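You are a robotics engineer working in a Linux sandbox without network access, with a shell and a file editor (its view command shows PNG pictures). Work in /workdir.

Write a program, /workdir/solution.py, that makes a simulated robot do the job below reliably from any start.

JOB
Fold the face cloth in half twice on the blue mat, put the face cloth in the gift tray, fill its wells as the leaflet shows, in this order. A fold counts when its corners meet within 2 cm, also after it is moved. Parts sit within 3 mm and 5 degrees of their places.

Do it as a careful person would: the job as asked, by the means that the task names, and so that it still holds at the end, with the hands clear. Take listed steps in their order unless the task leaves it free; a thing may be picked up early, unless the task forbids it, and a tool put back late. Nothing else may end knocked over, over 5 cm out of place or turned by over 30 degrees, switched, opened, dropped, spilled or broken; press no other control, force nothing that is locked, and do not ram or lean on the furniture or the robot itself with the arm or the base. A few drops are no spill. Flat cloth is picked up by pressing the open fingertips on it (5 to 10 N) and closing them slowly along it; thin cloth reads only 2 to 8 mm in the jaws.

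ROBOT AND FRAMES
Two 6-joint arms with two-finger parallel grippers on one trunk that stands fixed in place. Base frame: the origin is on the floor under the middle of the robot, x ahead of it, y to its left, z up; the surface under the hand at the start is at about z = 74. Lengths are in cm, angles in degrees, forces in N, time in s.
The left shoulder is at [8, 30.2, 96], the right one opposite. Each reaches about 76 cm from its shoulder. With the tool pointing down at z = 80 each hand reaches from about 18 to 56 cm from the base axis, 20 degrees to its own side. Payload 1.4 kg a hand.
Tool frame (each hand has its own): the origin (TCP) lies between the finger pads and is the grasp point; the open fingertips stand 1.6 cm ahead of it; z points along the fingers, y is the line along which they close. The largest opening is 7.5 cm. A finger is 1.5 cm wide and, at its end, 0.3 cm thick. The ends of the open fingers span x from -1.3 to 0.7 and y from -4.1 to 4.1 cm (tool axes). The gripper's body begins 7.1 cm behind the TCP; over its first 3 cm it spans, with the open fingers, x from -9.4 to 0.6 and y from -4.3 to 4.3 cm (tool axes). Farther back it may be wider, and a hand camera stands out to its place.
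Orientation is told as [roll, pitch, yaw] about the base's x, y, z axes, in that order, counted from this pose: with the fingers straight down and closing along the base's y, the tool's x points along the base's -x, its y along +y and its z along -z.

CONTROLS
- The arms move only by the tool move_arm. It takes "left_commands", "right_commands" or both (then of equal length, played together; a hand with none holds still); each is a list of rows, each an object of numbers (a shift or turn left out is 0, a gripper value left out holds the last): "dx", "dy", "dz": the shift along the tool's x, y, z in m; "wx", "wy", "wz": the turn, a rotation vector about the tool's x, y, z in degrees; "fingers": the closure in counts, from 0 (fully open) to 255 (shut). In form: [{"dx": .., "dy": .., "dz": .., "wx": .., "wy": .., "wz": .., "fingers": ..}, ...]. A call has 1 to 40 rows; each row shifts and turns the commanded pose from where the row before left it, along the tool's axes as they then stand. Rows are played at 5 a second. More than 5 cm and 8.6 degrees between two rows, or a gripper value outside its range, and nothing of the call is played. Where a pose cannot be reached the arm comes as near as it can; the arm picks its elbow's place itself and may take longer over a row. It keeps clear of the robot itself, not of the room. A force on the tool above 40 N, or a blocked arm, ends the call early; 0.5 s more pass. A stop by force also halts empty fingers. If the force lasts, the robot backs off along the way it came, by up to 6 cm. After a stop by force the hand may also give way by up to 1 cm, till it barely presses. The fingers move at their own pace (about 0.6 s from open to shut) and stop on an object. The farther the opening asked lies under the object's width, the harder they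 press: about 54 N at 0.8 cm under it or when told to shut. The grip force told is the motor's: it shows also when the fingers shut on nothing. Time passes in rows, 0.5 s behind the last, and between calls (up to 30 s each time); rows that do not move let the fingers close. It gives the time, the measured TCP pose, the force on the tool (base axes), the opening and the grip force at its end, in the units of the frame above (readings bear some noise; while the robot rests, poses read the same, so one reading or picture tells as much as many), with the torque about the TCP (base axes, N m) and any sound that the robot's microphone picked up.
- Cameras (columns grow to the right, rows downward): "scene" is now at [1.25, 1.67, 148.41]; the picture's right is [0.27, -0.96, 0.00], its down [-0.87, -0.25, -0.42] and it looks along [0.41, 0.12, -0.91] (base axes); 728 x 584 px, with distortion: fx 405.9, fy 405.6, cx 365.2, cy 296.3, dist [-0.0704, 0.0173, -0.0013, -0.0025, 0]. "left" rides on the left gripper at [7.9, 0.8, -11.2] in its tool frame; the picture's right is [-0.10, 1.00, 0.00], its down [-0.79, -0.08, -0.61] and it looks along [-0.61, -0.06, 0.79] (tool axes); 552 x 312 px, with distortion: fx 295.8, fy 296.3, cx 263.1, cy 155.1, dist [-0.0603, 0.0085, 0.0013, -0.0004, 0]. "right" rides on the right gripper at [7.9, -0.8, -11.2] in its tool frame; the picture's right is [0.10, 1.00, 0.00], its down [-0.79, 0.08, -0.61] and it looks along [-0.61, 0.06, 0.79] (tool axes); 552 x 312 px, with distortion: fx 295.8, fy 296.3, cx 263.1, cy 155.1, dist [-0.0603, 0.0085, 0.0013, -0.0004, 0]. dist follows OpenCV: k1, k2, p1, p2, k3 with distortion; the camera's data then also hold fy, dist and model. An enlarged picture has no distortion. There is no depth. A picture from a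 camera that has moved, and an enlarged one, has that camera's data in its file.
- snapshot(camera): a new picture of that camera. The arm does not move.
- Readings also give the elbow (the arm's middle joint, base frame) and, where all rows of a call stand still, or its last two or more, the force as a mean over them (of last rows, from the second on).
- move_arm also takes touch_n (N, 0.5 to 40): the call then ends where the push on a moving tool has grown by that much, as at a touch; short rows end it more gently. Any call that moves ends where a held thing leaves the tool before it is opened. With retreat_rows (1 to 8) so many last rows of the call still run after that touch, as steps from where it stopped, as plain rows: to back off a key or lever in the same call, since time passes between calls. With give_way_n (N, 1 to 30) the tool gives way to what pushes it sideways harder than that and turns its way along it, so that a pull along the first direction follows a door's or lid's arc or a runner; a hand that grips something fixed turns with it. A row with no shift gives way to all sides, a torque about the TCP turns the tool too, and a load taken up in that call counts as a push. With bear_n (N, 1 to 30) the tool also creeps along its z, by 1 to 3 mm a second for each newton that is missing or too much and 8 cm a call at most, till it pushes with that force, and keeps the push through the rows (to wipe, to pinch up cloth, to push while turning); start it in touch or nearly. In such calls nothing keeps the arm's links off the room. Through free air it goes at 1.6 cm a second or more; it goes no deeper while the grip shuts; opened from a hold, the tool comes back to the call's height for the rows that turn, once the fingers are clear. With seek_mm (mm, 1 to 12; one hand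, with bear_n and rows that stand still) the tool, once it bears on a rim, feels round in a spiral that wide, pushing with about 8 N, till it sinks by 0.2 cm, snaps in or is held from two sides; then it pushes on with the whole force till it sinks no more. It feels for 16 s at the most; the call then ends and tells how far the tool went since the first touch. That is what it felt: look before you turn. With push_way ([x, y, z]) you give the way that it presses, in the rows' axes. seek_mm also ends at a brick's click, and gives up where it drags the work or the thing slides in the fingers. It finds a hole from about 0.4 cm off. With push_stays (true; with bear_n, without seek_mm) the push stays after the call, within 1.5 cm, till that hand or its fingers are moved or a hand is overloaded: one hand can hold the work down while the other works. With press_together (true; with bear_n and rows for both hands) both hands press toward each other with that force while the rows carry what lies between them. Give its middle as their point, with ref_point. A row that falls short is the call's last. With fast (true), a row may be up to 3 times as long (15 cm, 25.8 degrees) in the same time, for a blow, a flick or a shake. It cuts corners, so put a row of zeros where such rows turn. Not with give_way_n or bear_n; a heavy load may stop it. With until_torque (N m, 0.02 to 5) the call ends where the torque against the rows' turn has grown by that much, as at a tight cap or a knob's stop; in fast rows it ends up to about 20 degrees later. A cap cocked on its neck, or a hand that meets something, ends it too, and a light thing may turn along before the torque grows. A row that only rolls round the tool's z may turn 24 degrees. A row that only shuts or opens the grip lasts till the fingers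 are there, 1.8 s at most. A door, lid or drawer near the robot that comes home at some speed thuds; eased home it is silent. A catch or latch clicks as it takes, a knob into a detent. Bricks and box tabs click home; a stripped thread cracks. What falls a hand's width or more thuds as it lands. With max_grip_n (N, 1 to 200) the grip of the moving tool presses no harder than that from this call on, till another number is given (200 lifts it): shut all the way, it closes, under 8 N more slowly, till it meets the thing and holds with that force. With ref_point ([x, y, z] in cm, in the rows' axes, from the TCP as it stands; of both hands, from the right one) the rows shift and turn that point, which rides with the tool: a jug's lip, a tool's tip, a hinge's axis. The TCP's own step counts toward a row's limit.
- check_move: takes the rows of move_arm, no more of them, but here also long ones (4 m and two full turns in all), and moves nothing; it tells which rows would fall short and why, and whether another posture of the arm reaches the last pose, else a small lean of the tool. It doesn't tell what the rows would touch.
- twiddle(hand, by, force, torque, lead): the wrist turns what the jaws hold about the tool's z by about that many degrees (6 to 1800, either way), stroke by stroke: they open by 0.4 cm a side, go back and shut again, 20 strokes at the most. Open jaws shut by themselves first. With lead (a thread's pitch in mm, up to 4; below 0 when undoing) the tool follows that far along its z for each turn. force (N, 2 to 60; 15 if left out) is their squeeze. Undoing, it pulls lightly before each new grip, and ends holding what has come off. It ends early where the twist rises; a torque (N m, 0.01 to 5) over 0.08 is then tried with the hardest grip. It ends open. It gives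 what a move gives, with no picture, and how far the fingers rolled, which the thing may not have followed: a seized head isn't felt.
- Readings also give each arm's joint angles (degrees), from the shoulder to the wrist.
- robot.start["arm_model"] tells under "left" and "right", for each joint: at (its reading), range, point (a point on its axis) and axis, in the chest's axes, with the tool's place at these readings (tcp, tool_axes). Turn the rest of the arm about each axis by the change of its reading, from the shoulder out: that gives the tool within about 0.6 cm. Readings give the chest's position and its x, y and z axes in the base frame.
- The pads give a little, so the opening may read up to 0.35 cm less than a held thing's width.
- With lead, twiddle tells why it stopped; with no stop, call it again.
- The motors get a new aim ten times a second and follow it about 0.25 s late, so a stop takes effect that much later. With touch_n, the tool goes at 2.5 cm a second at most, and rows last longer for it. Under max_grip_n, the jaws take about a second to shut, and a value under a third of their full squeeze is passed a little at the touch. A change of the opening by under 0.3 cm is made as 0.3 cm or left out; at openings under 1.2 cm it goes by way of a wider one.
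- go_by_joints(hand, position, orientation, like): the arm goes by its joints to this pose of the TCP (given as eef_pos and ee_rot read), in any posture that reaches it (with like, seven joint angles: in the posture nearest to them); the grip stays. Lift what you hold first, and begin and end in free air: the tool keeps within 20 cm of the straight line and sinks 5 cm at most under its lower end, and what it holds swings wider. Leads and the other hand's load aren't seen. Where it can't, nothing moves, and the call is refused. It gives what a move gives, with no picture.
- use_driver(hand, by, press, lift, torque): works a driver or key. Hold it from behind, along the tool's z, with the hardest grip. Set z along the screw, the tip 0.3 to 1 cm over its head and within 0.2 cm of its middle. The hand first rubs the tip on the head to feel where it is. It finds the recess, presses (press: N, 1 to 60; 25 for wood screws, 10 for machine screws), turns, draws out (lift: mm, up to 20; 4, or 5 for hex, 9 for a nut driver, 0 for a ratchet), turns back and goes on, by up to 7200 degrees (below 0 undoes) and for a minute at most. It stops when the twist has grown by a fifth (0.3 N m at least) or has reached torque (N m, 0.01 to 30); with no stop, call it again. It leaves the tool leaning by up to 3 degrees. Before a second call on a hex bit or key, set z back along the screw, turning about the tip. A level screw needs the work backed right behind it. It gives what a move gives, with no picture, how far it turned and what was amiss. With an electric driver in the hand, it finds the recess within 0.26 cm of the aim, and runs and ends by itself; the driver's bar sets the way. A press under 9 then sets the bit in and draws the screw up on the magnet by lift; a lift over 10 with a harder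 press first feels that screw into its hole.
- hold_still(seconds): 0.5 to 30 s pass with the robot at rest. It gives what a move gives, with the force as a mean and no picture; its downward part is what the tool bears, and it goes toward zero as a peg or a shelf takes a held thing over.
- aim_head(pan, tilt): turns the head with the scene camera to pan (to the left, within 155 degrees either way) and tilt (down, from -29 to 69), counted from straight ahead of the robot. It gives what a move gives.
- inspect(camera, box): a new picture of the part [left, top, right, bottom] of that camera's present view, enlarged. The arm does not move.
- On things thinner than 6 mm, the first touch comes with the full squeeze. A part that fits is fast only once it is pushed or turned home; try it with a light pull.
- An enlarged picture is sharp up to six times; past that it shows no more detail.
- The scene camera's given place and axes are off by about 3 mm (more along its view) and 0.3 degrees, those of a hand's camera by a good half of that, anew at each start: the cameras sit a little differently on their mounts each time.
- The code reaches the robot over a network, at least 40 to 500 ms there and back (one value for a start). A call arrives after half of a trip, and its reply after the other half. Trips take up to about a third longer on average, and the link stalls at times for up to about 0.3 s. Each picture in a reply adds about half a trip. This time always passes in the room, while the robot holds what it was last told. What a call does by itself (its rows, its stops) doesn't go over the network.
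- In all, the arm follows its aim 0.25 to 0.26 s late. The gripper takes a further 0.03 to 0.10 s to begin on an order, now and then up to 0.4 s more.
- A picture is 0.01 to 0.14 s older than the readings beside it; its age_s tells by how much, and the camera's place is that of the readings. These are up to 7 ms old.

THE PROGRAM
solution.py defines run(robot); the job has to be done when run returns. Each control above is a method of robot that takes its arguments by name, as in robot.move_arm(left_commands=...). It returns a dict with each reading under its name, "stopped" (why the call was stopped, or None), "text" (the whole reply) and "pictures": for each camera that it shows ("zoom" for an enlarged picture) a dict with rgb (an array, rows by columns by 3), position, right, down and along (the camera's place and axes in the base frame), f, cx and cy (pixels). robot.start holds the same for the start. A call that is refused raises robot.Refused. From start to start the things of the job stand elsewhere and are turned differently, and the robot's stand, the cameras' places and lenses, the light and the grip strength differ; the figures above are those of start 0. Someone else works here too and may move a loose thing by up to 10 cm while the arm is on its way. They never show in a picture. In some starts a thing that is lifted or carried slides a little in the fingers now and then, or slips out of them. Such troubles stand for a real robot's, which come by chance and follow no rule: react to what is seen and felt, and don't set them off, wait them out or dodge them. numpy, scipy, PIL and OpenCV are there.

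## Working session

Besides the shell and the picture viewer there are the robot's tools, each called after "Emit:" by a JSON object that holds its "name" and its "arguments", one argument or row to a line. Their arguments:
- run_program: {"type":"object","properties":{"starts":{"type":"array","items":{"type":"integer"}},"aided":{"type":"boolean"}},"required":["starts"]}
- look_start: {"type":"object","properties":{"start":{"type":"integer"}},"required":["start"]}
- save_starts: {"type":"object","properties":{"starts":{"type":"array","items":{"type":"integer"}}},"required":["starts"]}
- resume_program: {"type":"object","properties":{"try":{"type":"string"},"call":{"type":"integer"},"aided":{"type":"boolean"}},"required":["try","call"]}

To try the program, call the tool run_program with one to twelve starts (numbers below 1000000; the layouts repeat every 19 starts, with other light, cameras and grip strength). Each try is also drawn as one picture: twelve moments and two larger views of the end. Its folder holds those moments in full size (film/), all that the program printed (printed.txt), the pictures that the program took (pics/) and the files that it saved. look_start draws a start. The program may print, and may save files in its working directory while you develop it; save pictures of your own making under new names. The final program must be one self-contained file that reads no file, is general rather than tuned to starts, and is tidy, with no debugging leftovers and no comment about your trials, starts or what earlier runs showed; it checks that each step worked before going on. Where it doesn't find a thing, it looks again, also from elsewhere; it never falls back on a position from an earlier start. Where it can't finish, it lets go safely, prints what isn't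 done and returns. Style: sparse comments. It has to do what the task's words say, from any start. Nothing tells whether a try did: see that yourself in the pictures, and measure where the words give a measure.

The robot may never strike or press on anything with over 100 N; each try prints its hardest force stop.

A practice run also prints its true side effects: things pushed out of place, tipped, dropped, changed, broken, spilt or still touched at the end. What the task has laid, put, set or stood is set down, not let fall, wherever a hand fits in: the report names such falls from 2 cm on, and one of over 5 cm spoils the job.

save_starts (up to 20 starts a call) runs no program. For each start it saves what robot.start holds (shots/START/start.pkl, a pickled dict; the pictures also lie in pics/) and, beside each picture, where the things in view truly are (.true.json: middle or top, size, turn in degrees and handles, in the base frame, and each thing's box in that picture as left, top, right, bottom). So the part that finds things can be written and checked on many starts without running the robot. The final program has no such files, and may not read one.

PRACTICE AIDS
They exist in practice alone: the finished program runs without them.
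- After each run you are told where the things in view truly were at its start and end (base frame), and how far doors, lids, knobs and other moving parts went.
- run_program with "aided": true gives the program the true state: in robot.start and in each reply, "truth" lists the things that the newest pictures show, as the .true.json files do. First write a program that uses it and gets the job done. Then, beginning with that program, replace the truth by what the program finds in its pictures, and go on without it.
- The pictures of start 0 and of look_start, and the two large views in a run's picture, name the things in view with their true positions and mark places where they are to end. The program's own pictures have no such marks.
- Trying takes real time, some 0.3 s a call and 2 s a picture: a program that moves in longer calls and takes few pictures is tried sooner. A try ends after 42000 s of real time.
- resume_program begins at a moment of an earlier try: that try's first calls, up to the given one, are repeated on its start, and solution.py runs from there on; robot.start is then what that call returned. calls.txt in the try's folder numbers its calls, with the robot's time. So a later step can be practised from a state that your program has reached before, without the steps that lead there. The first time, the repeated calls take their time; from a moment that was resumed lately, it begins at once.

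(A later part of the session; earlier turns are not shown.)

```bash
cd /workdir && wc -l src/*.py && cat src/j_cloth.py
```

```text
   136 src/a_geom.py
    86 src/b_kin.py
   187 src/c_motion.py
   223 src/d_wood.py
    50 src/e_colour.py
   275 src/f_goods.py
   117 src/g_clothsee.py
    77 src/h_room.py
   253 src/i_worker.py
   453 src/j_cloth.py
   347 src/k_pack.py
    17 src/z_run.py
  2221 total


class Hold:
    """A hand at a point of the cloth's edge, or at many. A stage is: run in from that point, height, tip, opening."""

    def __init__(self, hand, flip, lean, edge, inward, floor=MAT_Z):
        self.hand, self.flip, self.lean = hand, flip, lean
        self.edge, self.inward = at(edge, floor), inward

    def moved(self, edge, inward, floor=MAT_Z):
        return Hold(self.hand, self.flip, self.lean, edge, inward, floor)

    def pose(self, stage):
        R = tipped(self.inward + 90 * self.flip, self.lean, self.inward, stage[2])
        p = self.edge + way(self.inward) * stage[0] + UP * stage[1] - R @ FINGERTIP
        return p, np.broadcast_to(R, p.shape + (3,))

    def path(self, stages):
        return [self.pose(stage) for stage in stages]

    def ease(self, room, stages):
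        ease = np.full(self.edge.shape[:-1] or 1, 1.8)
        for stage in stages:
            p, R = self.pose(stage)
            left = ease > 0
            if left.any():
                ease[left] = np.minimum(ease[left], room.ease(self.hand, p.reshape(-1, 3)[left], R.reshape(-1, 3, 3)[left], stage[3]))
        return ease


class Pinch:
    """The inner finger stands on the cloth at this depth, and the outer one slides in from beside the edge."""

    def __init__(self, depth, tip, press=0, least=0.0, held=0.0):
        self.depth, self.tip, self.press, self.least, self.held = depth, tip, press, least, held
        self.height = 0.5 + held / 2
        self.opening = min((depth + 0.9) / way(tip)[0], 7.5)
        self.stages = [self.stage(self.opening), self.stage(0.4, 4)]

    def stage(self, opening, lift=0):
        half = way(self.tip) * opening / 2
        return self.depth - half[0], 0.1 + half[1] + lift, self.tip, opening


class Folder:
    """Spreads the cloth, folds it twice and puts it in the tray."""
    CORNER, END, STACK, UNPINCH = Pinch(3.2, 0, 7, 0.15), Pinch(4.0, 4, 9, 0.58), Pinch(6.6, 10, 9, 0.5, 1.3), Pinch(6.6, 0)
    INSET, END_FROM_EDGE, END_SHIFT, STACK_FROM_END = 2.0, 4.3, 0.7, 4.2
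    STRIPE, FOLDED_LENGTH = 10.7, 14.95
    # The second fold draws the outer layer in. For that, the first leaves the top layer askew, its two corners ahead by these.
    LEEWAY = np.array([-0.4, 1.0])
    HANG = [(2, 17, 25, 0.4)] + [(-4, 28.4, 25, 0.4)] * 4
    LAY = [(-3, 25.9, 25, 0.4), (3.5, 21.9, 25, 0.4), (15.5, 9.9, 25, 0.4)]
    BACK = [(12, 10, 25, 0.4), (7, 6, 25, 0.4), (2.8, 2.6, 25, 0.4)]
    DROP = [(2.4, 1.7, 25, 3.0), (-0.3, 5.2, 17, 3.0), (-1.3, 9.1, 0, 3.0)]
    END_UP = [(7, 4.3, 0, 0.8)]
    END_DOWN = [(-13.8, 8.5, -10, 0.8), (-7.4, 6.5, -25, 0.8), (-4.2, 4, -25, 0.8), (-4.6, 4, -25, 0.8)]
    END_DROP = [(-4.2, 3, -25, 4.3), (-2.8, 3.5, 0, 4.3), (0.3, 4.1, 20, 4.3), (3.3, 4.6, 20, 4.3), (3.6, 8.5, 10, 4.3)]
    STACK_UP = [(8.5, 4.5, 25, 1.2), (11.3, 9, 25, 1.2), (12, 15.2, 25, 1.2)]
    STACK_DOWN = [(14, 14.7, 25, 1.2), (14, 9.2, 25, 1.2), (11, 6.5, 25, 1.2), (8.6, 4.5, 25, 1.2)]
    STACK_DROP = [(6.8, 2.6, 12, 1.2), UNPINCH.stage(1.2, 1.8), UNPINCH.stage(7.2, 1.1), UNPINCH.stage(7.2, 7)]

    def __init__(self, worker):
        self.worker, self.room = worker, worker.room
        self.ahead, self.side, self.seen, self.laid = 0.0, 1, None, None
        self.done, self.tried = 0, []
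        self.ways = list(product(worker.hands, (1, -1), (0, 15, 30, -15)))

    def mask(self, view, area, in_tray=False):
        w = self.worker
        hidden = cover(view, [w.board.box()] + [w.tray.box()] * (not in_tray) + [f.solid() for f in w.found.values()], 2)
        shown = cover(view, [at(area, MAT_Z)]) & cover(view, [at(w.mat_area, MAT_Z)]) & ~(hidden | w.robot_in(view))
        return cloth_mask(view, w.mat, shown, in_tray)

    def outline(self, round_about=None, levels=(CLOTH_TOP,), in_tray=False):
        """The cloth's outline, from an enlarged picture of that area or of where it is found."""
        w = self.worker
        if round_about is None:
            view = w.snap()
            self.seen = self.mask(view, rectangle(((w.back - w.mat_front) / 2, 55), ((w.back + w.mat_front) / 2, 15)))
            round_about = outline_of(view, self.seen)
            if not len(round_about):
                raise Mishap('the cloth is not to be seen')
        low, high = round_about[:, :2].min(0) - 3, round_about[:, :2].max(0) + 3
        low[0] = max(low[0], w.mat_front + 0.3)
        area = rectangle((high - low) / 2, (high + low) / 2)
        view = w.zoom(w.view, at(area, MAT_Z + 1))
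        return outline_of(view, self.mask(view, area, in_tray), levels)

    def quad(self, layers, length):
        """The corners of the folded cloth, if it lies square with about that length."""
        quad = quad_of(self.outline(levels=CLOTH_TOP + np.array([0, 0.8 * (layers - 1)])), self.ahead)
        if quad is None or abs(dist(quad, np.roll(quad, -1, 0)) - [CLOTH_SIDE / 2, length] * 2).max() > 2.6:
            raise Mishap('the folded cloth does not lie square')
        self.ahead = heading(quad[2] - quad[1]) - 90
        return quad

    def unmoved(self):
        """Whether what shows of the cloth's rim is where it was seen."""
        w, view = self.worker, self.worker.snap()
        cloth, mat = cloth_and_mat(view, w.mat)
        clear = w.robot_in(view) == 0
        inside = clear & ndi.binary_erosion(self.seen, iterations=3)
        return (mat > np.maximum(cloth, 0.4))[inside].sum() < 30 + 0.03 * inside.sum()

    def edge_seen(self, view, ends, out, height, span):
        """How far out from these two points the cloth's edge is in a hand's picture, or None."""
        beside = cover(view, [np.vstack([ends + out * run for run in (span - 2.3, span + 1)])])
        shares = cloth_and_mat(view, mat_colour(view, beside) if beside.sum() > 100 else self.worker.mat)
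        return edge_offsets(view, *shares, ends[:, :2], out, MAT_Z + height, span)

    def sighted(self, hold, height):
        """The hold, moved onto the cloth's edge as the hand's own camera sees it."""
        out = -way(hold.inward)
        offsets = self.edge_seen(self.worker.snap(hold.hand), hold.edge + np.cross(UP, out) * [[-1.8], [1.8]], out, height, 1.8)
        return hold if offsets is None else hold.moved(hold.edge + out * offsets.mean(), hold.inward)

    def slide(self, hold, stages, openings, shift=0.0, **options):
        """Moves the hand in step with its fingers, which are quicker by a row."""
        poses = hold.path(stages[1:] + stages[-1:] * 2)
        self.worker.move({hold.hand: [(p + shift, R, opening) for (p, R), opening in zip(poses, np.r_[openings, openings[-1]])]}, **options)

    def pinch(self, hold, pinch):
        w, hand = self.worker, hold.hand
        above, R = hold.pose(pinch.stage(pinch.opening))
        w.go(hand, above + UP * 1.3)
        w.settle([hand])
        push = dict(bear_n=pinch.press, push_way=(R.T @ -UP).tolist())
        w.stay(hand, 7, may_stop=True, **dict(push, bear_n=3.0))
        w.stay(hand, 7, may_stop=True, **push)
        miss, openings = hand.p - above, np.linspace(pinch.opening, 0, 9)
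        self.slide(hold, [pinch.stage(a) for a in openings.clip(pinch.held)], openings, miss, may_stop=True, max_grip_n=200, **push)
        if hand.opening > pinch.held + 1.4 or hand.grip < 5:
            w.jaws([hand], 0)
        caught = hand.opening
        w.go(hand, hand.p + UP * 1.5)
        if caught < pinch.least or hand.opening < 0.15:
            raise Mishap('the %s fingers did not catch the cloth' % hand.name)

    def grasp(self, holds, pinch):
        w = self.worker
        for hold in holds:
            w.jaws([hold.hand], pinch.opening)
            w.travel(hold.hand, *hold.pose(pinch.stage(pinch.opening, 4)))
        if not self.unmoved():
            raise Mishap('the cloth was moved')
        if w.tray_moved():
            raise Mishap('the tray was moved')
        for hold in holds:
            self.pinch(self.sighted(hold, pinch.height), pinch)

    def carry(self, holds, stages, step=1.5):
        self.worker.move({hold.hand: hold.path(stages) for hold in holds}, step=step)
        if any(hold.hand.opening < 0.15 for hold in holds):
            raise Mishap('the cloth slipped from the fingers')

    def hanging(self, hands):
        """A solid round the cloth that hangs from these hands."""
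        spread = 5 if len(hands) > 1 else 8
        below = [hand.p + grid((-spread, spread), (-spread, spread), (0, MAT_Z - hand.p[2])) for hand in hands]
        return [np.vstack(below)]

    def let_go(self, holds, stages):
        w, hands = self.worker, [hold.hand for hold in holds]
        self.carry(holds, stages[:1])
        w.jaws(hands, stages[0][3])
        self.carry(holds, stages[1:], 2)
        w.park(*hands)

    def corner_hold(self, hand, flip, lean, corner, yaw, side):
        """A hand on the edge that leaves the corner with that heading; side is 1 at the edge's left end."""
        return Hold(hand, flip, lean, corner + way(yaw)[..., :2] * self.INSET, yaw - 90 * side)

    def corner_holds(self, ends):
        """For the right and the left hand, the ways to hold its end of an edge."""
        return [[self.corner_hold(hand, hand.side, lean, *end, hand.side) for lean in leans]
                for hand, end, leans in zip(self.worker.hands[::-1], ends, ((20, 30, 10, 38), (10, 20, 0, 30)))]

    def apart(self, *holds):
        """The gap between the two hands as they pinch."""
        one, other = (Room.BALLS[:, :3] @ R.T + p for p, R in (hold.pose(self.CORNER.stage(0.4)) for hold in holds))
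        return (dist(one[:, None], other) - Room.BALLS[:, 3:] - Room.BALLS[:, 3]).min()

    def plan_corners(self, pairs):
        """Holds for both hands on one of these pairs of corners, or None."""
        for right, left in pairs:
            ways = self.corner_holds([(right.p, right.ahead), (left.p, left.behind)])
            ways = [[(hold.ease(self.room, self.CORNER.stages)[0], i, hold) for i, hold in enumerate(some)] for some in ways]
            fit, holds = max(((min(one, other, self.apart(a, b) - 1.5, 1.0) - (i + j) / 50, [a, b])
                              for (one, i, a), (other, j, b) in product(*ways)), key=lambda option: option[0])
            if fit > 0.45:
                return holds

    def gaps(self, rims):
        return np.minimum(self.room.gap(rims, far=5.0), rims[..., 0].min(-1) - self.worker.mat_front + 1)

    def drags(self, outline, held, other, side):
        """Ways to drag one corner till its edge is taut: how well both hands then get at that edge, the hold, and where it ends."""
        goals = held.p + grid(np.arange(-20, 21, 2), np.arange(-20, 21, 2))
        goals = goals[dist(goals, other.p) > (25 if other.flaw < 2.2 else 32)]
        if held.flaw > 3.5 or not len(goals):
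            return
        trails = goals + unit(other.p - goals) * np.minimum(dist(goals, other.p), 26.5)[:, None]
        rim, yaws = outline[::8], heading(trails - goals)
        share = (dist(rim, other.p) / (dist(rim, other.p) + dist(rim, held.p)))[:, None]
        swept = rim + share * (goals - held.p)[:, None] + (1 - share) * (trails - other.p)[:, None]
        value = np.minimum(self.gaps(at(swept, MAT_Z)), 3.5) / 2 - dist(goals, held.p) / 15 - held.flaw / 5
        ways = self.corner_holds([(goals, yaws), (trails, yaws + 180)][::-side])
        value += np.min([np.max([hold.ease(self.room, self.CORNER.stages) for hold in some], 0) for some in ways], 0).clip(-3, 1.3)
        some, yaw = np.argsort(-value)[:25], held.behind if side > 0 else held.ahead
        for how in self.ways:
            hold, there = self.corner_hold(*how, held.p, yaw, side), self.corner_hold(*how, goals[some], yaws[some], side)
            ease = np.minimum(hold.ease(self.room, self.CORNER.stages), there.ease(self.room, self.DROP)).clip(max=1.0)
            total = value[some] + ease + 5 * (ease > 0.3) - abs(hold.lean) / 100 - abs(wrap(yaws[some] - yaw)) / 150
            best = total.argmax()
            if ease[best] > 0:
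                yield total[best], hold, hold.moved(there.edge[best], there.inward[best])

    def plan_drag(self, outline, pairs):
        """Where no two corners show on one edge, a corner's edge is drawn out of the heap."""
        edges = [(pair[k], pair[1 - k], 2 * k - 1) for pair in pairs[:1] for k in (0, 1)]
        edges = edges or [(corner, Corner(outline, round((corner.run - side * CLOTH_SIDE) / 0.2)), side)
                          for corner in corners_of(outline)[:3] for side in (1, -1)]
        drags = [drag for edge in edges for drag in self.drags(outline, *edge)]
        if not drags:
            raise Mishap('no corner of the cloth is in reach')
        return max(drags, key=lambda drag: drag[0])[1:]

    def free_corners(self):
        """Holds on two corners of one edge; the cloth is dragged by one corner until there are such."""
        for _ in range(4):
            outline = self.outline()
            pairs = corner_pairs(outline)
            holds = self.plan_corners(pairs)
            if holds:
                return holds
            hold, there = self.plan_drag(outline, pairs)
            self.grasp([hold], self.CORNER)
            self.carry([there], self.BACK[-1:])
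            self.let_go([there], self.DROP)
        raise Mishap('two corners of the cloth could not be got at')

    def edge_hold(self, hand, lean, origin, ahead):
        """A hand at its end of the edge that has its middle at origin."""
        return Hold(hand, -hand.side, lean, origin + way(ahead + 90)[..., :2] * hand.side * (CLOTH_SIDE / 2 - self.INSET), ahead)

    def tray_holds(self, hold, middle):
        """The four ways to lay the cloth in the tray; middle is from the held edge to its middle, along and across."""
        tray = self.worker.tray
        inward = tray.pose[2] + 90 * np.arange(4)
        return hold.moved(tray.world(Tray.COMPARTMENT) - turn(UP, inward) @ at(middle, 0), inward, MAT_Z + Tray.FLOOR)

    def plan_spread(self, holds):
        """Where to lay the cloth out so that all later steps are in reach: its near edge's middle, heading, leans, and the end to fold over."""
        w, room = self.worker, self.room
        x = grid(np.arange(max(27, w.mat_front + 4.5), 39, 1.5), np.arange(-2, 38, 0.75), np.arange(-18, 19, 6))
        rim = along(rectangle((8.5, CLOTH_SIDE / 2), (8.5, 0)), 1.5)[0]
        gaps = self.gaps(at(x[:, None, :2], MAT_Z) + at(rim, 0) @ turn(UP, x[:, 2]).swapaxes(1, 2))
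        x, gaps = (a[gaps > min(1.5, gaps.max() - 0.5)] for a in (x, gaps))
        leans, stages = (10, 20, 30), [self.HANG[-1], self.LAY[-1]] + self.DROP
        first = np.array([[self.edge_hold(hold.hand, lean, x[:, :2], x[:, 2]).ease(room, stages) - abs(lean - hold.lean) / 40
                           for lean in leans] for hold in holds])
        keep = np.argsort(-first.max(1).min(0) - np.minimum(gaps, 3.5) / 2)[:300]
        x, gaps, first, scores = x[keep], gaps[keep], first[..., keep], []
        for side in (1, -1):
            def end(side, run):
                return x[:, :2] + (way(x[:, 2]) * run + way(x[:, 2] + 90) * side * CLOTH_SIDE / 2)[:, :2], x[:, 2] - 90 * side
            second = [self.second_ease(Hold(*how, *end(side, 4.5)), end(-side, 4.5)[0]) for how in self.ways]
            near = x[:, :2] - way(x[:, 2] + 90)[:, :2] * side * (CLOTH_SIDE / 2 - self.STACK_FROM_END)
            third = [self.stack_ease(Hold(*how, near, x[:, 2]), (7.5, side * (7 - self.STACK_FROM_END))).max(0) for how in self.ways]
            ease = np.array([*first.max(1), np.max(second, 0), np.max(third, 0)])
            scores.append(ease.min(0) + 0.1 * ease.sum(0) + np.minimum(gaps, 3.5) / 2 - abs(x[:, 2]) / 60 - x[:, 0] / 60 + 0.15 * side)
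        other, best = np.unravel_index(np.argmax(scores), np.shape(scores))
        return x[best, :2], x[best, 2], [leans[e[:, best].argmax()] for e in first], 1 - 2 * other

    def fold_once(self):
        """Hangs the cloth by two corners, lays over half of it down, and brings those corners back onto the other two."""
        w, holds = self.worker, self.free_corners()
        origin, ahead, leans, self.side = self.plan_spread(holds)
        hands = [hold.hand for hold in holds]

        def edge():
            return [self.edge_hold(hand, lean, origin, ahead) for hand, lean in zip(hands, leans)]
        self.grasp(holds, self.CORNER)
        self.carry(holds, [self.CORNER.stage(0.4, 6.5)], 2.5)
        w.settle(hands, 0.3, 1)
        self.carry(edge(), self.HANG, 2.5)
        if w.tray_moved(self.hanging(hands)):
            origin, ahead, leans, self.side = self.plan_spread(holds)
            self.carry(edge(), self.HANG[1:], 2.5)
        for again in range(3):
            if again:
                self.carry(edge(), self.LAY[1::-1] + self.HANG[1:], 2.5)
            self.carry(edge(), self.LAY)
            corners = self.laid_corners(origin, ahead)
            if corners is not None:
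                break
        else:
            raise Mishap('the cloth did not lie out flat')
        self.laid, self.ahead, leeway = corners, heading(corners[1] - corners[0]) - 90, self.LEEWAY[::-self.side]
        origin, ahead = self.advanced(corners.mean(0), self.ahead, leeway)
        for enough in (0.4, 0.55, np.inf):
            self.carry(edge(), self.BACK)
            w.settle(hands, 0.2, 2)
            leads = self.corner_leads(corners)
            if leads is None or abs(leads - leeway).max() < enough:
                break
            self.carry(edge(), self.BACK[1::-1])
            origin, ahead = self.advanced(origin, ahead, 0.8 * (leeway - leads).clip(-2, 2))
        self.let_go(edge(), self.DROP)

    def laid_corners(self, origin, ahead):
        """The right and the left corner that lie on the mat; None unless a straight edge runs between them."""
        outline = self.outline(origin + rectangle((5, 15), (2, 0)) @ turn(UP, ahead)[:2, :2].T)
        found = [corner for corner in corners_of(outline) if corner.flaw < 3]
        ends = [origin + way(ahead + 90 * side)[:2] * CLOTH_SIDE / 2 for side in (-1, 1)]
        corners = np.array([min((corner.p for corner in found), key=lambda p: dist(p, end), default=origin) for end in ends])
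        if dist(corners, ends).max() < 6 and abs(dist(*corners) - CLOTH_SIDE) < 1.3:
            run, off = ((outline - corners.mean(0)) @ turn(UP, heading(corners[1] - corners[0]))[:2, :2]).T
            if np.ptp(off[(abs(run) < 12.5) & (off > -4)]) < 0.85:
                return corners

    def advanced(self, origin, ahead, shifts):
        """An edge's middle and heading after its right and left corner have gone ahead by these; the turned crease takes it aside."""
        skew = shifts[1] - shifts[0]
        return origin + (way(ahead) * shifts.mean() + way(ahead + 90) * 0.6 * skew)[:2], ahead - np.degrees(skew / CLOTH_SIDE)

    def corner_leads(self, corners):
        """How far the two held corners would come to lie ahead of these, told by the stripe on the top layer."""
        w, out = self.worker, way(self.ahead)
        view = w.zoom(w.view, [at(corners, MAT_Z) + out * run for run in (-3, 17)])
        shares = colour_shares(view, w.mat)
        return edge_offsets(view, shares['cream'] + shares['white'], shares['purple'], corners + out[:2] * self.STRIPE, out, MAT_Z + 2)

    def second_ease(self, hold, goal):
        return np.minimum(hold.ease(self.room, self.END.stages),
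                          hold.moved(goal, hold.inward).ease(self.room, self.END_DOWN[:2] + self.END_DROP)) - abs(hold.lean) / 60

    def choose(self, edge, inward, score):
        """The best hold at this point of an edge; one that has failed before counts for less."""
        how = max(self.ways, key=lambda how: score(Hold(*how, edge, inward)) - 0.3 * self.tried.count(how))
        self.tried.append(how)
        return Hold(*how, edge, inward)

    def shortfall(self, hold, corner):
        """How far the held end would come to lie short of the other, told by the length from that to the crease."""
        w, out = self.worker, way(hold.inward)
        view, ends = w.snap(hold.hand), at(corner, MAT_Z) + way(self.ahead) * [[0.5], [11]]
        end = self.edge_seen(view, ends, out, 1.2, 2.0)
        crease = self.edge_seen(view, ends - out * self.FOLDED_LENGTH, -out, 1.6, 3.0)
        return 0.0 if crease is None else 1.6 * (crease[0] + (-0.2 if end is None else end[0]))

    def fold_twice(self):
        """Brings one end over onto the other, and lays it anew if the crease lies wrong."""
        w, quad = self.worker, self.quad(2, CLOTH_SIDE)
        near, out = quad[[0, 3]], way(self.ahead)[:2]
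        if dist(near, self.laid).max() < 2.5:
            near = near + np.outer((self.laid - near) @ out, out)
        ends = near + unit(quad[[1, 2]] - quad[[0, 3]]) * self.END_FROM_EDGE
        start, goal = ends[::-self.side] + [0 * out, out * self.END_SHIFT]
        hold = self.choose(start, self.ahead - 90 * self.side, lambda hold: min(self.second_ease(hold, goal)[0], 1.2 - abs(hold.lean) / 60)
                           + 0.1 * hold.flip * self.side)
        self.grasp([hold], self.END)
        self.carry([hold], self.END_UP)
        over = hold.moved(goal, hold.inward)
        for enough in (0.35, 0.5, np.inf):
            self.carry([over], self.END_DOWN)
            w.settle([hold.hand], 0.15, 2)
            short = self.shortfall(over, near[::self.side][0])
            if abs(short) < enough:
                break
            self.carry([over], self.END_DOWN[1::-1])
            over = over.moved(over.edge + way(over.inward) * np.clip(short, -2, 2), over.inward)
        self.let_go([over], self.END_DROP)

    def stack_ease(self, hold, middle):
        there = self.tray_holds(hold, middle).ease(self.room, self.STACK_DOWN[:2] + self.STACK_DROP)
        return np.minimum(hold.ease(self.room, self.STACK.stages + self.STACK_UP[-1:]), there[:, None]) - abs(hold.lean) / 60

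    def near_edge(self, quad):
        """Where the folded cloth is held, the heading in from there, and the way from there to its middle."""
        open_end, spine = quad[[0, 3][::self.side]]
        edge, inward = open_end + unit(spine - open_end) * self.STACK_FROM_END, heading(quad[0] - quad[3]) + 90
        return edge, inward, turn(UP, -inward)[:2, :2] @ (quad.mean(0) - edge) + [0.4, 0]

    def unpinch(self, hold):
        """Lets go while the inner finger pins the layers, so that they do not slide."""
        w, openings = self.worker, np.linspace(1.2, 7.2, 7)
        self.carry([hold], self.STACK_DROP[:2])
        w.settle([hold.hand], 0.2, 1)
        self.carry([hold], [self.UNPINCH.stage(1.2, 1.1)])
        self.slide(hold, [self.UNPINCH.stage(a, 1.1) for a in openings], openings)
        self.carry([hold], self.STACK_DROP[-1:])
        w.park(hold.hand)

    def to_tray(self):
        """Lifts the folded cloth by its near edge and drags it down into the tray."""
        w, (edge, inward, middle) = self.worker, self.near_edge(self.quad(4, CLOTH_SIDE / 2))

        def scores(hold):
            turns = wrap(self.tray_holds(hold, middle).inward - inward)
            return np.minimum(self.stack_ease(hold, middle)[:, 0], 1.2 - abs(hold.lean) / 60) - abs(turns) / 600
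        hold = self.choose(edge, inward, lambda hold: scores(hold).max())
        hand = hold.hand
        self.grasp([hold], self.STACK)
        self.carry([hold], self.STACK_UP)
        w.settle([hand], 0.3, 1)
        for _ in range(4):
            there, best = self.tray_holds(hold, middle), scores(hold).argmax()
            over = hold.moved(there.edge[best], there.inward[best], there.edge[best, 2])
            above = over.pose(self.STACK_DOWN[0])
            w.move({hand: list(zip(*hand.kin.arc(hand.aim, above, 4))) + [above] * 3}, step=2.5)
            if not w.tray_moved(self.hanging([hand])):
                self.carry([over], self.STACK_DOWN[1:])
                if not w.tray_moved(self.hanging([hand])):
                    break
                self.carry([over], self.STACK_UP)
        self.unpinch(over)
        self.ahead = over.inward
        self.check_in_tray()

    def check_in_tray(self):
        w = self.worker
        w.find_tray()
        area = w.tray.world(at(rectangle((9.5, 9.5), Tray.COMPARTMENT[:2]), 0))
        outline = self.outline(area, CLOTH_TOP + Tray.FLOOR + np.array([0, 2.4]), True)
        if len(outline) < 150 or outside_by(area[:, :2], outline).max() > 1.5:
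            raise Mishap('the cloth does not lie in the tray')
        w.cloth_packed = True

    def back_off(self):
        """Lays down what the hands hold of the cloth, and takes them away."""
        w = self.worker
        for hand in w.hands:
            hand.resync()
        holding = [hand for hand in w.hands if hand.width == 0 and hand.opening > 0.15]
        if holding:
            drops = [max(0, hand.p[2] - MAT_Z - 7) for hand in holding]
            w.move({hand: [(hand.p + drop * (way(self.ahead) / 2 - UP), hand.R)] for hand, drop in zip(holding, drops)}, 1.5, may_stop=True)
        away = [hand for hand in w.hands if not w.parked(hand)]
        if away:
            w.jaws(away, 4.0, may_stop=True)
            w.move({hand: [(at(hand.p, max(hand.p[2], MAT_Z + 12)), hand.R)] for hand in away}, 2, may_stop=True)
        for hand in away:
            w.park(hand)

    def step(self):
        self.worker.survey()
        (self.fold_once, self.fold_twice, self.to_tray)[self.done]()
        self.done, self.tried = self.done + 1, []

    def fold_and_pack(self):
        persist(self.step, self.back_off, lambda: self.done == 3, 10)
```

```bash
cd /workdir && cat src/k_pack.py
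```

```text
PAD = np.array([-0.3, 0.0, 0.9])
YAWS = np.arange(0.0, 360.0, 15.0)


def turns_left(R):
    """By how many quarter turns a good with these axes is from standing upright."""
    return int(round(1 - R[2, 2]))


class Grip:
    """The fingers on a good that lies level with these axes; p and R are the good's pose in the tool's axes."""

    def __init__(self, good, axes, yaw, lean):
        self.good, self.yaw, self.lean = good, yaw, lean
        self.R = grip_axes(yaw, lean).T @ axes
        self.p = PAD - self.R[:, 2] * good.handle * (turns_left(axes) < 2)
        self.width = good.extent(self.R[1])
        self.opening = min(self.width + 1.8, 7.5)
        self.cost = abs(lean - 10) / 100 + self.width / 20

    @property
    def points(self):
        return self.good.corners @ self.R.T + self.p

    def tool(self, p, R):
        """The tool's pose when the good has this one."""
        R = R @ self.R.T
        return p - R @ self.p, R

    def leans(self):
        """The leans at which the good can be set down, each with its axes there at no yaw."""
        leans = [lean for lean in self.lean + np.array([0, -90, 90]) if abs(lean) < 65]
        return [(lean, self.good.levelled(grip_axes(0, lean) @ self.R)) for lean in leans]


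def grips_on(good, axes):
    upright = abs(axes[2, 2]) > 0.9
    yaws = YAWS if good.round and upright else heading(axes[:, 0 if upright else 2]) + 90 * np.arange(4)
    grips = [Grip(good, axes, yaw, lean) for yaw in yaws for lean in (range(-20, 41, 10) if upright else range(-45, 51, 5))]
    return [grip for grip in grips if grip.width < 6.8 and (good.name != 'brush' or abs(grip.R[1, 2]) < 0.5 or not upright)]


class Planner:
    """Chooses a good's next move: into its well, or to a spot on the mat from which it gets nearer to that."""
    ENOUGH = 0.25

    def __init__(self, worker, good, failed=()):
        self.worker, self.room, self.good, self.failed, self.known = worker, worker.room, good, failed, {}
        spots = at(grid(np.arange(max(26, worker.mat_front + 6), 49, 3.0), np.arange(-12, 46, 3.0)), MAT_Z)
        gaps = self.room.gap(spots[:, None], but=[good.name], far=9.0)
        costs = dist(spots[:, :2], (34, 8)) / 40 - gaps / 6
        chosen = np.argsort(costs)[:36]
        chosen = chosen[gaps[chosen] > min(5.5, gaps.max() - 0.5)]
        self.spots, self.costs = spots[chosen], (costs[chosen] - costs.min()) / 2

    def ease(self, hand, p, R, opening, back):
        return np.minimum(*(self.room.ease(hand, q, R, opening, [self.good.name]) for q in (p, p + back))).clip(max=1.0)

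    def at_pick(self, hand, grips, found):
        p, R = map(np.array, zip(*(grip.tool(found.p, found.R) for grip in grips)))
        ease = np.zeros(len(grips))
        for opening in {grip.opening for grip in grips}:
            some = np.array([grip.opening == opening for grip in grips])
            ease[some] = self.ease(hand, p[some] + UP * 0.2, R[some], opening, -Packer.HOVER * R[some, :, 2])
        return ease - abs(R[:, 2, 1]) / 2

    def on_mat(self, hand, grip, lean, axes):
        """For each spot and yaw of the tool, how well the good is set down or picked up there."""
        height = self.good.extent(axes[2]) / 2 - (grip_axes(0, lean) @ grip.p)[2]
        key = hand, lean, round(height, 1)
            p, R = np.repeat(self.spots + UP * height, len(YAWS), 0), np.tile(grip_axes(YAWS, lean), (len(self.spots), 1, 1))
            self.known[key] = self.ease(hand, p + UP * 0.2, R, 7.0, -Packer.HOVER * R[..., 2]).reshape(-1, len(YAWS))

    def at_well(self, hand, grip):
        """How well the good goes into its well in this grip, and its best axes there."""
        seat, axes = seated(self.good, self.worker.tray), grip.leans()[0][1]
        yaws = YAWS if self.good.round else heading(seat.R[:, 0]) - heading(axes[:, 0]) + np.array([0, 180])
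        key = hand, grip.lean, grip.width, self.good.round or round(yaws[0]) % 360
            p, R = grip.tool(seat.p, turn(UP, yaws) @ axes)
            ease = np.minimum(self.ease(hand, p + UP * 0.7, R, grip.width + 0.8, 3.5 * UP) + 0.3, hand.margin(p, R) / 8)
            self.known[key] = ease.clip(max=1.0) + np.minimum(hand.margin(p, R), 40) / 400 - 0.1
        return self.known[key].max(), turn(UP, yaws[self.known[key].argmax()]) @ axes

    def onward(self, axes):
        """For each spot and each turn of the good there, how well its next step forward can be done."""
        key = tuple((axes[:, 2] if self.good.round else axes.ravel()).round().astype(int))
            best = np.full((len(self.spots), len(YAWS)), -1.0)
            for hand, grip in product(self.worker.hands, grips_on(self.good, axes)):
                goals = [self.on_mat(hand, grip, *down).max() for down in grip.leans() if turns_left(down[1]) < turns_left(axes)]
                goal = self.at_well(hand, grip)[0] if turns_left(axes) == 0 else max(goals, default=0)
                if goal > 0:
                    here = np.roll(self.on_mat(hand, grip, grip.lean, axes), -round(grip.yaw / 15), 1)
                    best = np.maximum(best, np.minimum(here, goal) - grip.cost / 2)
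            self.known[key] = best

    def moves(self, hand, grip, pick, direct):
        """Where the good can go in this grip: value, fit, hand, grip, place and axes; no place means its well."""
        turns = turns_left(grip.leans()[0][1])
        if direct and turns == 0:
            ease, axes = self.at_well(hand, grip)
            fit = min(pick, ease)
            yield fit + 0.1 * (pick + ease) + 3 * (fit > 2 * self.ENOUGH) - grip.cost, fit, hand, grip, None, axes
        for lean, axes in grip.leans():
            if turns_left(axes) <= turns:
                fit = np.minimum(pick, self.on_mat(hand, grip, lean, axes))
                value = fit + np.minimum(self.onward(axes), 0.8) - self.costs[:, None] - abs(wrap(YAWS - grip.yaw)) / 900 - grip.cost - 1
                value += (fit > self.ENOUGH) * (turns - turns_left(axes)) * 1.5
                i, j = np.unravel_index(value.argmax(), value.shape)
                yield value[i, j], fit[i, j], hand, grip, self.spots[i] + UP * self.good.extent(axes[2]) / 2, turn(UP, YAWS[j]) @ axes

    def choose(self, moves):
        def worth(move):
            value, _, hand, grip = move[:4]
            return value - 0.3 * sum(hand is h and grip.width == g.width and abs(grip.lean - g.lean) <= 10 for h, g in self.failed)
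        moves = [move for move in moves if move[1] > 0.05]
        if not moves:
            raise Mishap('the %s is out of reach' % self.good.name)
        self.best = max(moves, key=worth)
        return self.best[2:]

    def plan(self, found):
        level = self.good.levelled(found.R)
        grips, flat = grips_on(self.good, level), tilt_of(found.R @ level.T) < 6
        return self.choose(move for hand in self.worker.hands for grip, pick in zip(grips, self.at_pick(hand, grips, found))
                           if pick > 0 for move in self.moves(hand, grip, pick, flat))


class Packer:
    """Takes the goods to their wells."""
    HOVER = 6.0
    ASIDE = {'left': (15, 30, 88.5), 'right': (-25, 30, 88.5)}
    DEPTH = Tray.FOAM - Tray.FLOOR
    FEELERS = ((0.08, 0), (0.35, 0), (0.22, 180), (0.25, 75), (0.25, -75))

    def __init__(self, worker):
        self.worker, self.room, self.failed = worker, worker.room, []

    def pick(self, hand, grip, found):
        w = self.worker
        p, R = grip.tool(found.p, found.R)
        w.jaws([hand], grip.opening)
        w.travel(hand, p - R[:, 2] * self.HOVER, R)
        seen = found
        for back, reach, blurs in ((3.5, 0.5, COARSE), (1.8, 0.2, ())):
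            view, before = w.snap(hand), seen
            sight = Sight(view, w.mat, found.p, w.fingers_in(view, hand))
            seen = free_fit(sight, before, np.eye(3), np.array([reach, reach, 0.05, 1, 1, 2]), blurs + FINE)
            self.note('pick', hand, view, seen, before)
            if seen.score < 0.62 or dist(seen.p, before.p) > 3 * reach:
                raise Mishap('the %s is not where it was' % found.good.name)
            p = grip.tool(seen.p, found.R)[0]
            w.go(hand, p - R[:, 2] * back, R, step=2)
            w.settle([hand], 0.15, 1)
        w.go(hand, p, step=1)
        w.settle([hand], 0.15, 2)
        w.jaws([hand], 0, max_grip_n=30 if found.good.round else 48)
        if abs(hand.opening + 0.1 - grip.width) > 0.5:
            raise Mishap('the fingers did not close on the %s' % found.good.name)
        grip.p = grip.p + hand.R.T @ (p - hand.p) * [1, 0, 1]
        hand.load = grip
        w.lose(found.good, p)

    def note(self, *a):
        pass

    def feel(self, hand, view):
        """Finds how the good sits in the fingers."""
        w, grip = self.worker, hand.load
        held = Found(grip.good, hand.p + hand.R @ grip.p, hand.R @ grip.R)
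        sight = Sight(view, w.mat, held.p, w.fingers_in(view, hand))
        ray, across = unit(held.p - view.pos), hand.R[:, 1]
        seen = free_fit(sight, held, np.c_[np.cross(across, ray), across, ray], np.array([0.2, 0.08, 0.4, 0.2, 0.4, 0.3]), FINE)
        self.note('feel', hand, view, seen, held)
        grip.p, grip.R = hand.R.T @ (seen.p - hand.p), hand.R.T @ seen.R
        return seen

    def bear(self, hand, force, rows, **options):
        self.worker.stay(hand, rows, bear_n=force, push_way=(hand.R.T @ -UP).tolist(), **options)

    def release(self, hand, spare):
        w, width = self.worker, hand.load.width
        w.jaws([hand], min(width + spare, 7.5))
        hand.load = None
        hand.resync()
        w.go(hand, hand.p - unit(hand.R[:, 2] - UP) * self.HOVER, step=2)

    def set_down(self, hand, p, R):
        w, grip = self.worker, hand.load
        w.travel(hand, *grip.tool(p + UP * 1.5, R))
        self.feel(hand, w.snap(hand))
        w.go(hand, *grip.tool(p + UP * 0.4, R), step=1)
        w.settle([hand], 0.2, 1)
        self.bear(hand, 4, 6)
        found = Found(grip.good, at(hand.p + hand.R @ grip.p, p[2]), R)
        self.release(hand, 1.8)
        w.place(found)

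    def sight_well(self, hand, R):
        """Brings the good over its well; gives the tool's pose with the good seated, as the hand's camera sees both."""
        w, grip = self.worker, hand.load
        seat, drift = seated(grip.good, w.tray).p, np.zeros(6)
        w.travel(hand, *grip.tool(seat + UP * (self.DEPTH + 2.8), R))
        for prior, height in (((0.6, 0.4), 1.4), ((0.25, 0.15), 0.6)):
            view = w.snap(hand)
            held = self.feel(hand, view)
            hidden = cover(view.shifted(drift), w.others(grip.good) + w.cloth_solid(w.tray), 4)
            hidden |= w.fingers_in(view, hand) | cover(view, [held.solid()], 2)
            placed = place_camera(view.shifted(drift), w.tray, hidden, prior)
            if placed is None:
                raise Mishap('the tray is not where it was')
            drift = drift + placed[0]
            back = from_rotvec(-drift[:3])
            goal = Found(grip.good, view.pos + back @ (seat - view.pos - drift[3:]), back @ R)
            self.note('well', hand, view, goal, held)
            p, axes = grip.tool(goal.p, goal.R)
            self.lower(hand, p + UP * (self.DEPTH + height), axes)
        return p, axes

    def lower(self, hand, p, R):
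        """The joints' friction acts alike only on the way down, so each correction comes from above."""
        hand.resync()
        self.worker.move({hand: [(p + UP * 0.7, R), (p, R)]}, step=0.5)
        if dist(hand.p, p) > 1.5:
            raise Mishap('the well is out of reach')

    def try_well(self, hand, p, R):
        """Lets the good down at this pose of the tool; gives how far above that it comes to rest."""
        for _ in range(4):
            if dist(hand.p[:2], p[:2]) < 0.08 and hand.p[2] > p[2] + self.DEPTH + 0.2:
                break
            self.lower(hand, p + UP * (self.DEPTH + 0.6), R)
        self.bear(hand, 5, 8)
        return hand.p[2] - p[2]

    def insert(self, hand, R):
        w, good = self.worker, hand.load.good
        p, R = self.sight_well(hand, R)
        places, heights = [p + way(heading(-R[:, 0]) + angle) * shift for shift, angle in self.FEELERS], []
        for place in places:
            heights.append(self.try_well(hand, place, R))
            if heights[-1] < 0.35:
                break
        else:
            if min(heights) > 0.7 or self.try_well(hand, places[np.argmin(heights)], R) > 0.7:
                raise Mishap('the %s did not go into its well' % good.name)
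        self.release(hand, 0.8)

    def check_seated(self, good):
        """Looks whether the good stands in its well; if not, it counts as loose again."""
        w, seat = self.worker, seated(good, self.worker.tray)
        nearer = [solid for solid in w.others(good) if dist(solid.mean(0), w.view.pos) < dist(seat.p, w.view.pos)]
        sight = w.sight(w.zoom(w.view, seat.solid(), 12), seat.p, nearer + w.cloth_solid(w.tray), MAT_Z + Tray.FOAM)
        inside = free_fit(sight, seat, seat.R, np.array([0.1, 0.1, 0.03, 0.5, 0.5, 1.5]), FINE)
        amiss = free_fit(sight, seat, seat.R, np.array([0.5, 0.5, 0.5, 8, 8, 8]), COARSE + FINE)
        self.note('seat', None, sight.view, inside, amiss)
        w.packed = [other for other in w.packed if other is not good]
        if inside.score < max(0.7, amiss.score - 0.15) or dist(inside.p, seat.p) > 0.36:
            w.lose(good, seat.p)
            if amiss.score > 0.9:
                w.place(amiss)
            raise Mishap('the %s does not sit in its well' % good.name)
        w.packed.append(good)
        w.place(seat)

    def onward(self, hand, direct):
        planner = Planner(self.worker, hand.load.good)
        return planner.choose(planner.moves(hand, hand.load, 1.0, direct))[2:]

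    def deliver(self, hand, p, R):
        w, grip = self.worker, hand.load
        if p is not None:
            self.set_down(hand, p, R)
            return w.park(hand)
        self.failed.append((hand, grip))
        self.insert(hand, R)
        w.park(hand)
        w.find_tray()
        self.check_seated(grip.good)

    def step(self, good):
        """Makes the good's next move. One that did not go in is set down for a new grip, unless the tray was moved."""
        w = self.worker
        for hand in w.hands:
            if hand.load:
                return self.deliver(hand, *self.onward(hand, w.tray_moved()))
        w.survey()
        if good.name not in w.found:
            raise Mishap('the %s is not to be seen' % good.name)
        found = w.close_look(w.found[good.name])
        if dist(found.p, seated(good, w.tray).p) < 0.4 and tilt_of(found.R) < 8:
            return w.packed.append(good)
        try:
            hand, grip, p, R = Planner(w, good, self.failed).plan(found)
            self.failed.append((hand, grip))
            self.pick(hand, grip, found)
            self.failed.pop()
        except Mishap:
            w.doubt(found)
            raise
        self.deliver(hand, p, R)

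    def back_off(self):
        """Gets the hands out of the way after a mishap; a good that is still held goes aside, out of the tray's sight line."""
        w = self.worker
        for hand in w.hands:
            hand.resync()
            if hand.load and hand.opening > hand.load.width - 0.6:
                w.go(hand, hand.p + UP * 3)
                w.travel(hand, *hand.kin.pose(np.r_[self.ASIDE[hand.name], hand.kin.polar(hand.p, hand.R)[3:]]))
            elif not w.parked(hand):
                if hand.load:
                    w.lose(hand.load.good, hand.p)
                hand.load = None
                w.jaws([hand], min(7.5, hand.opening + 1.5), may_stop=True)
                w.go(hand, hand.p - unit(hand.R[:, 2] - UP) * self.HOVER, step=2, may_stop=True)
                w.park(hand)

    def pack(self, good):
        self.failed = []
        persist(lambda: self.step(good), self.back_off, lambda: good in self.worker.packed, 14)

    def fill_wells(self):
        """Packs the goods in order, and looks at them all once more at the end."""
        w = self.worker
        for _ in range(3):
            for good in w.goods:
                if good not in w.packed:
                    self.pack(good)
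            for good in w.goods[:-1]:
                with suppress(Mishap):
                    self.check_seated(good)
            if len(w.packed) == len(w.goods):
                return
        raise Mishap('the goods do not stay in their wells')

    def put_away(self):
        """Sets a good that is still held down on the mat."""
        for hand in self.worker.hands:
            if hand.load:
                self.set_down(hand, *self.onward(hand, False))
```

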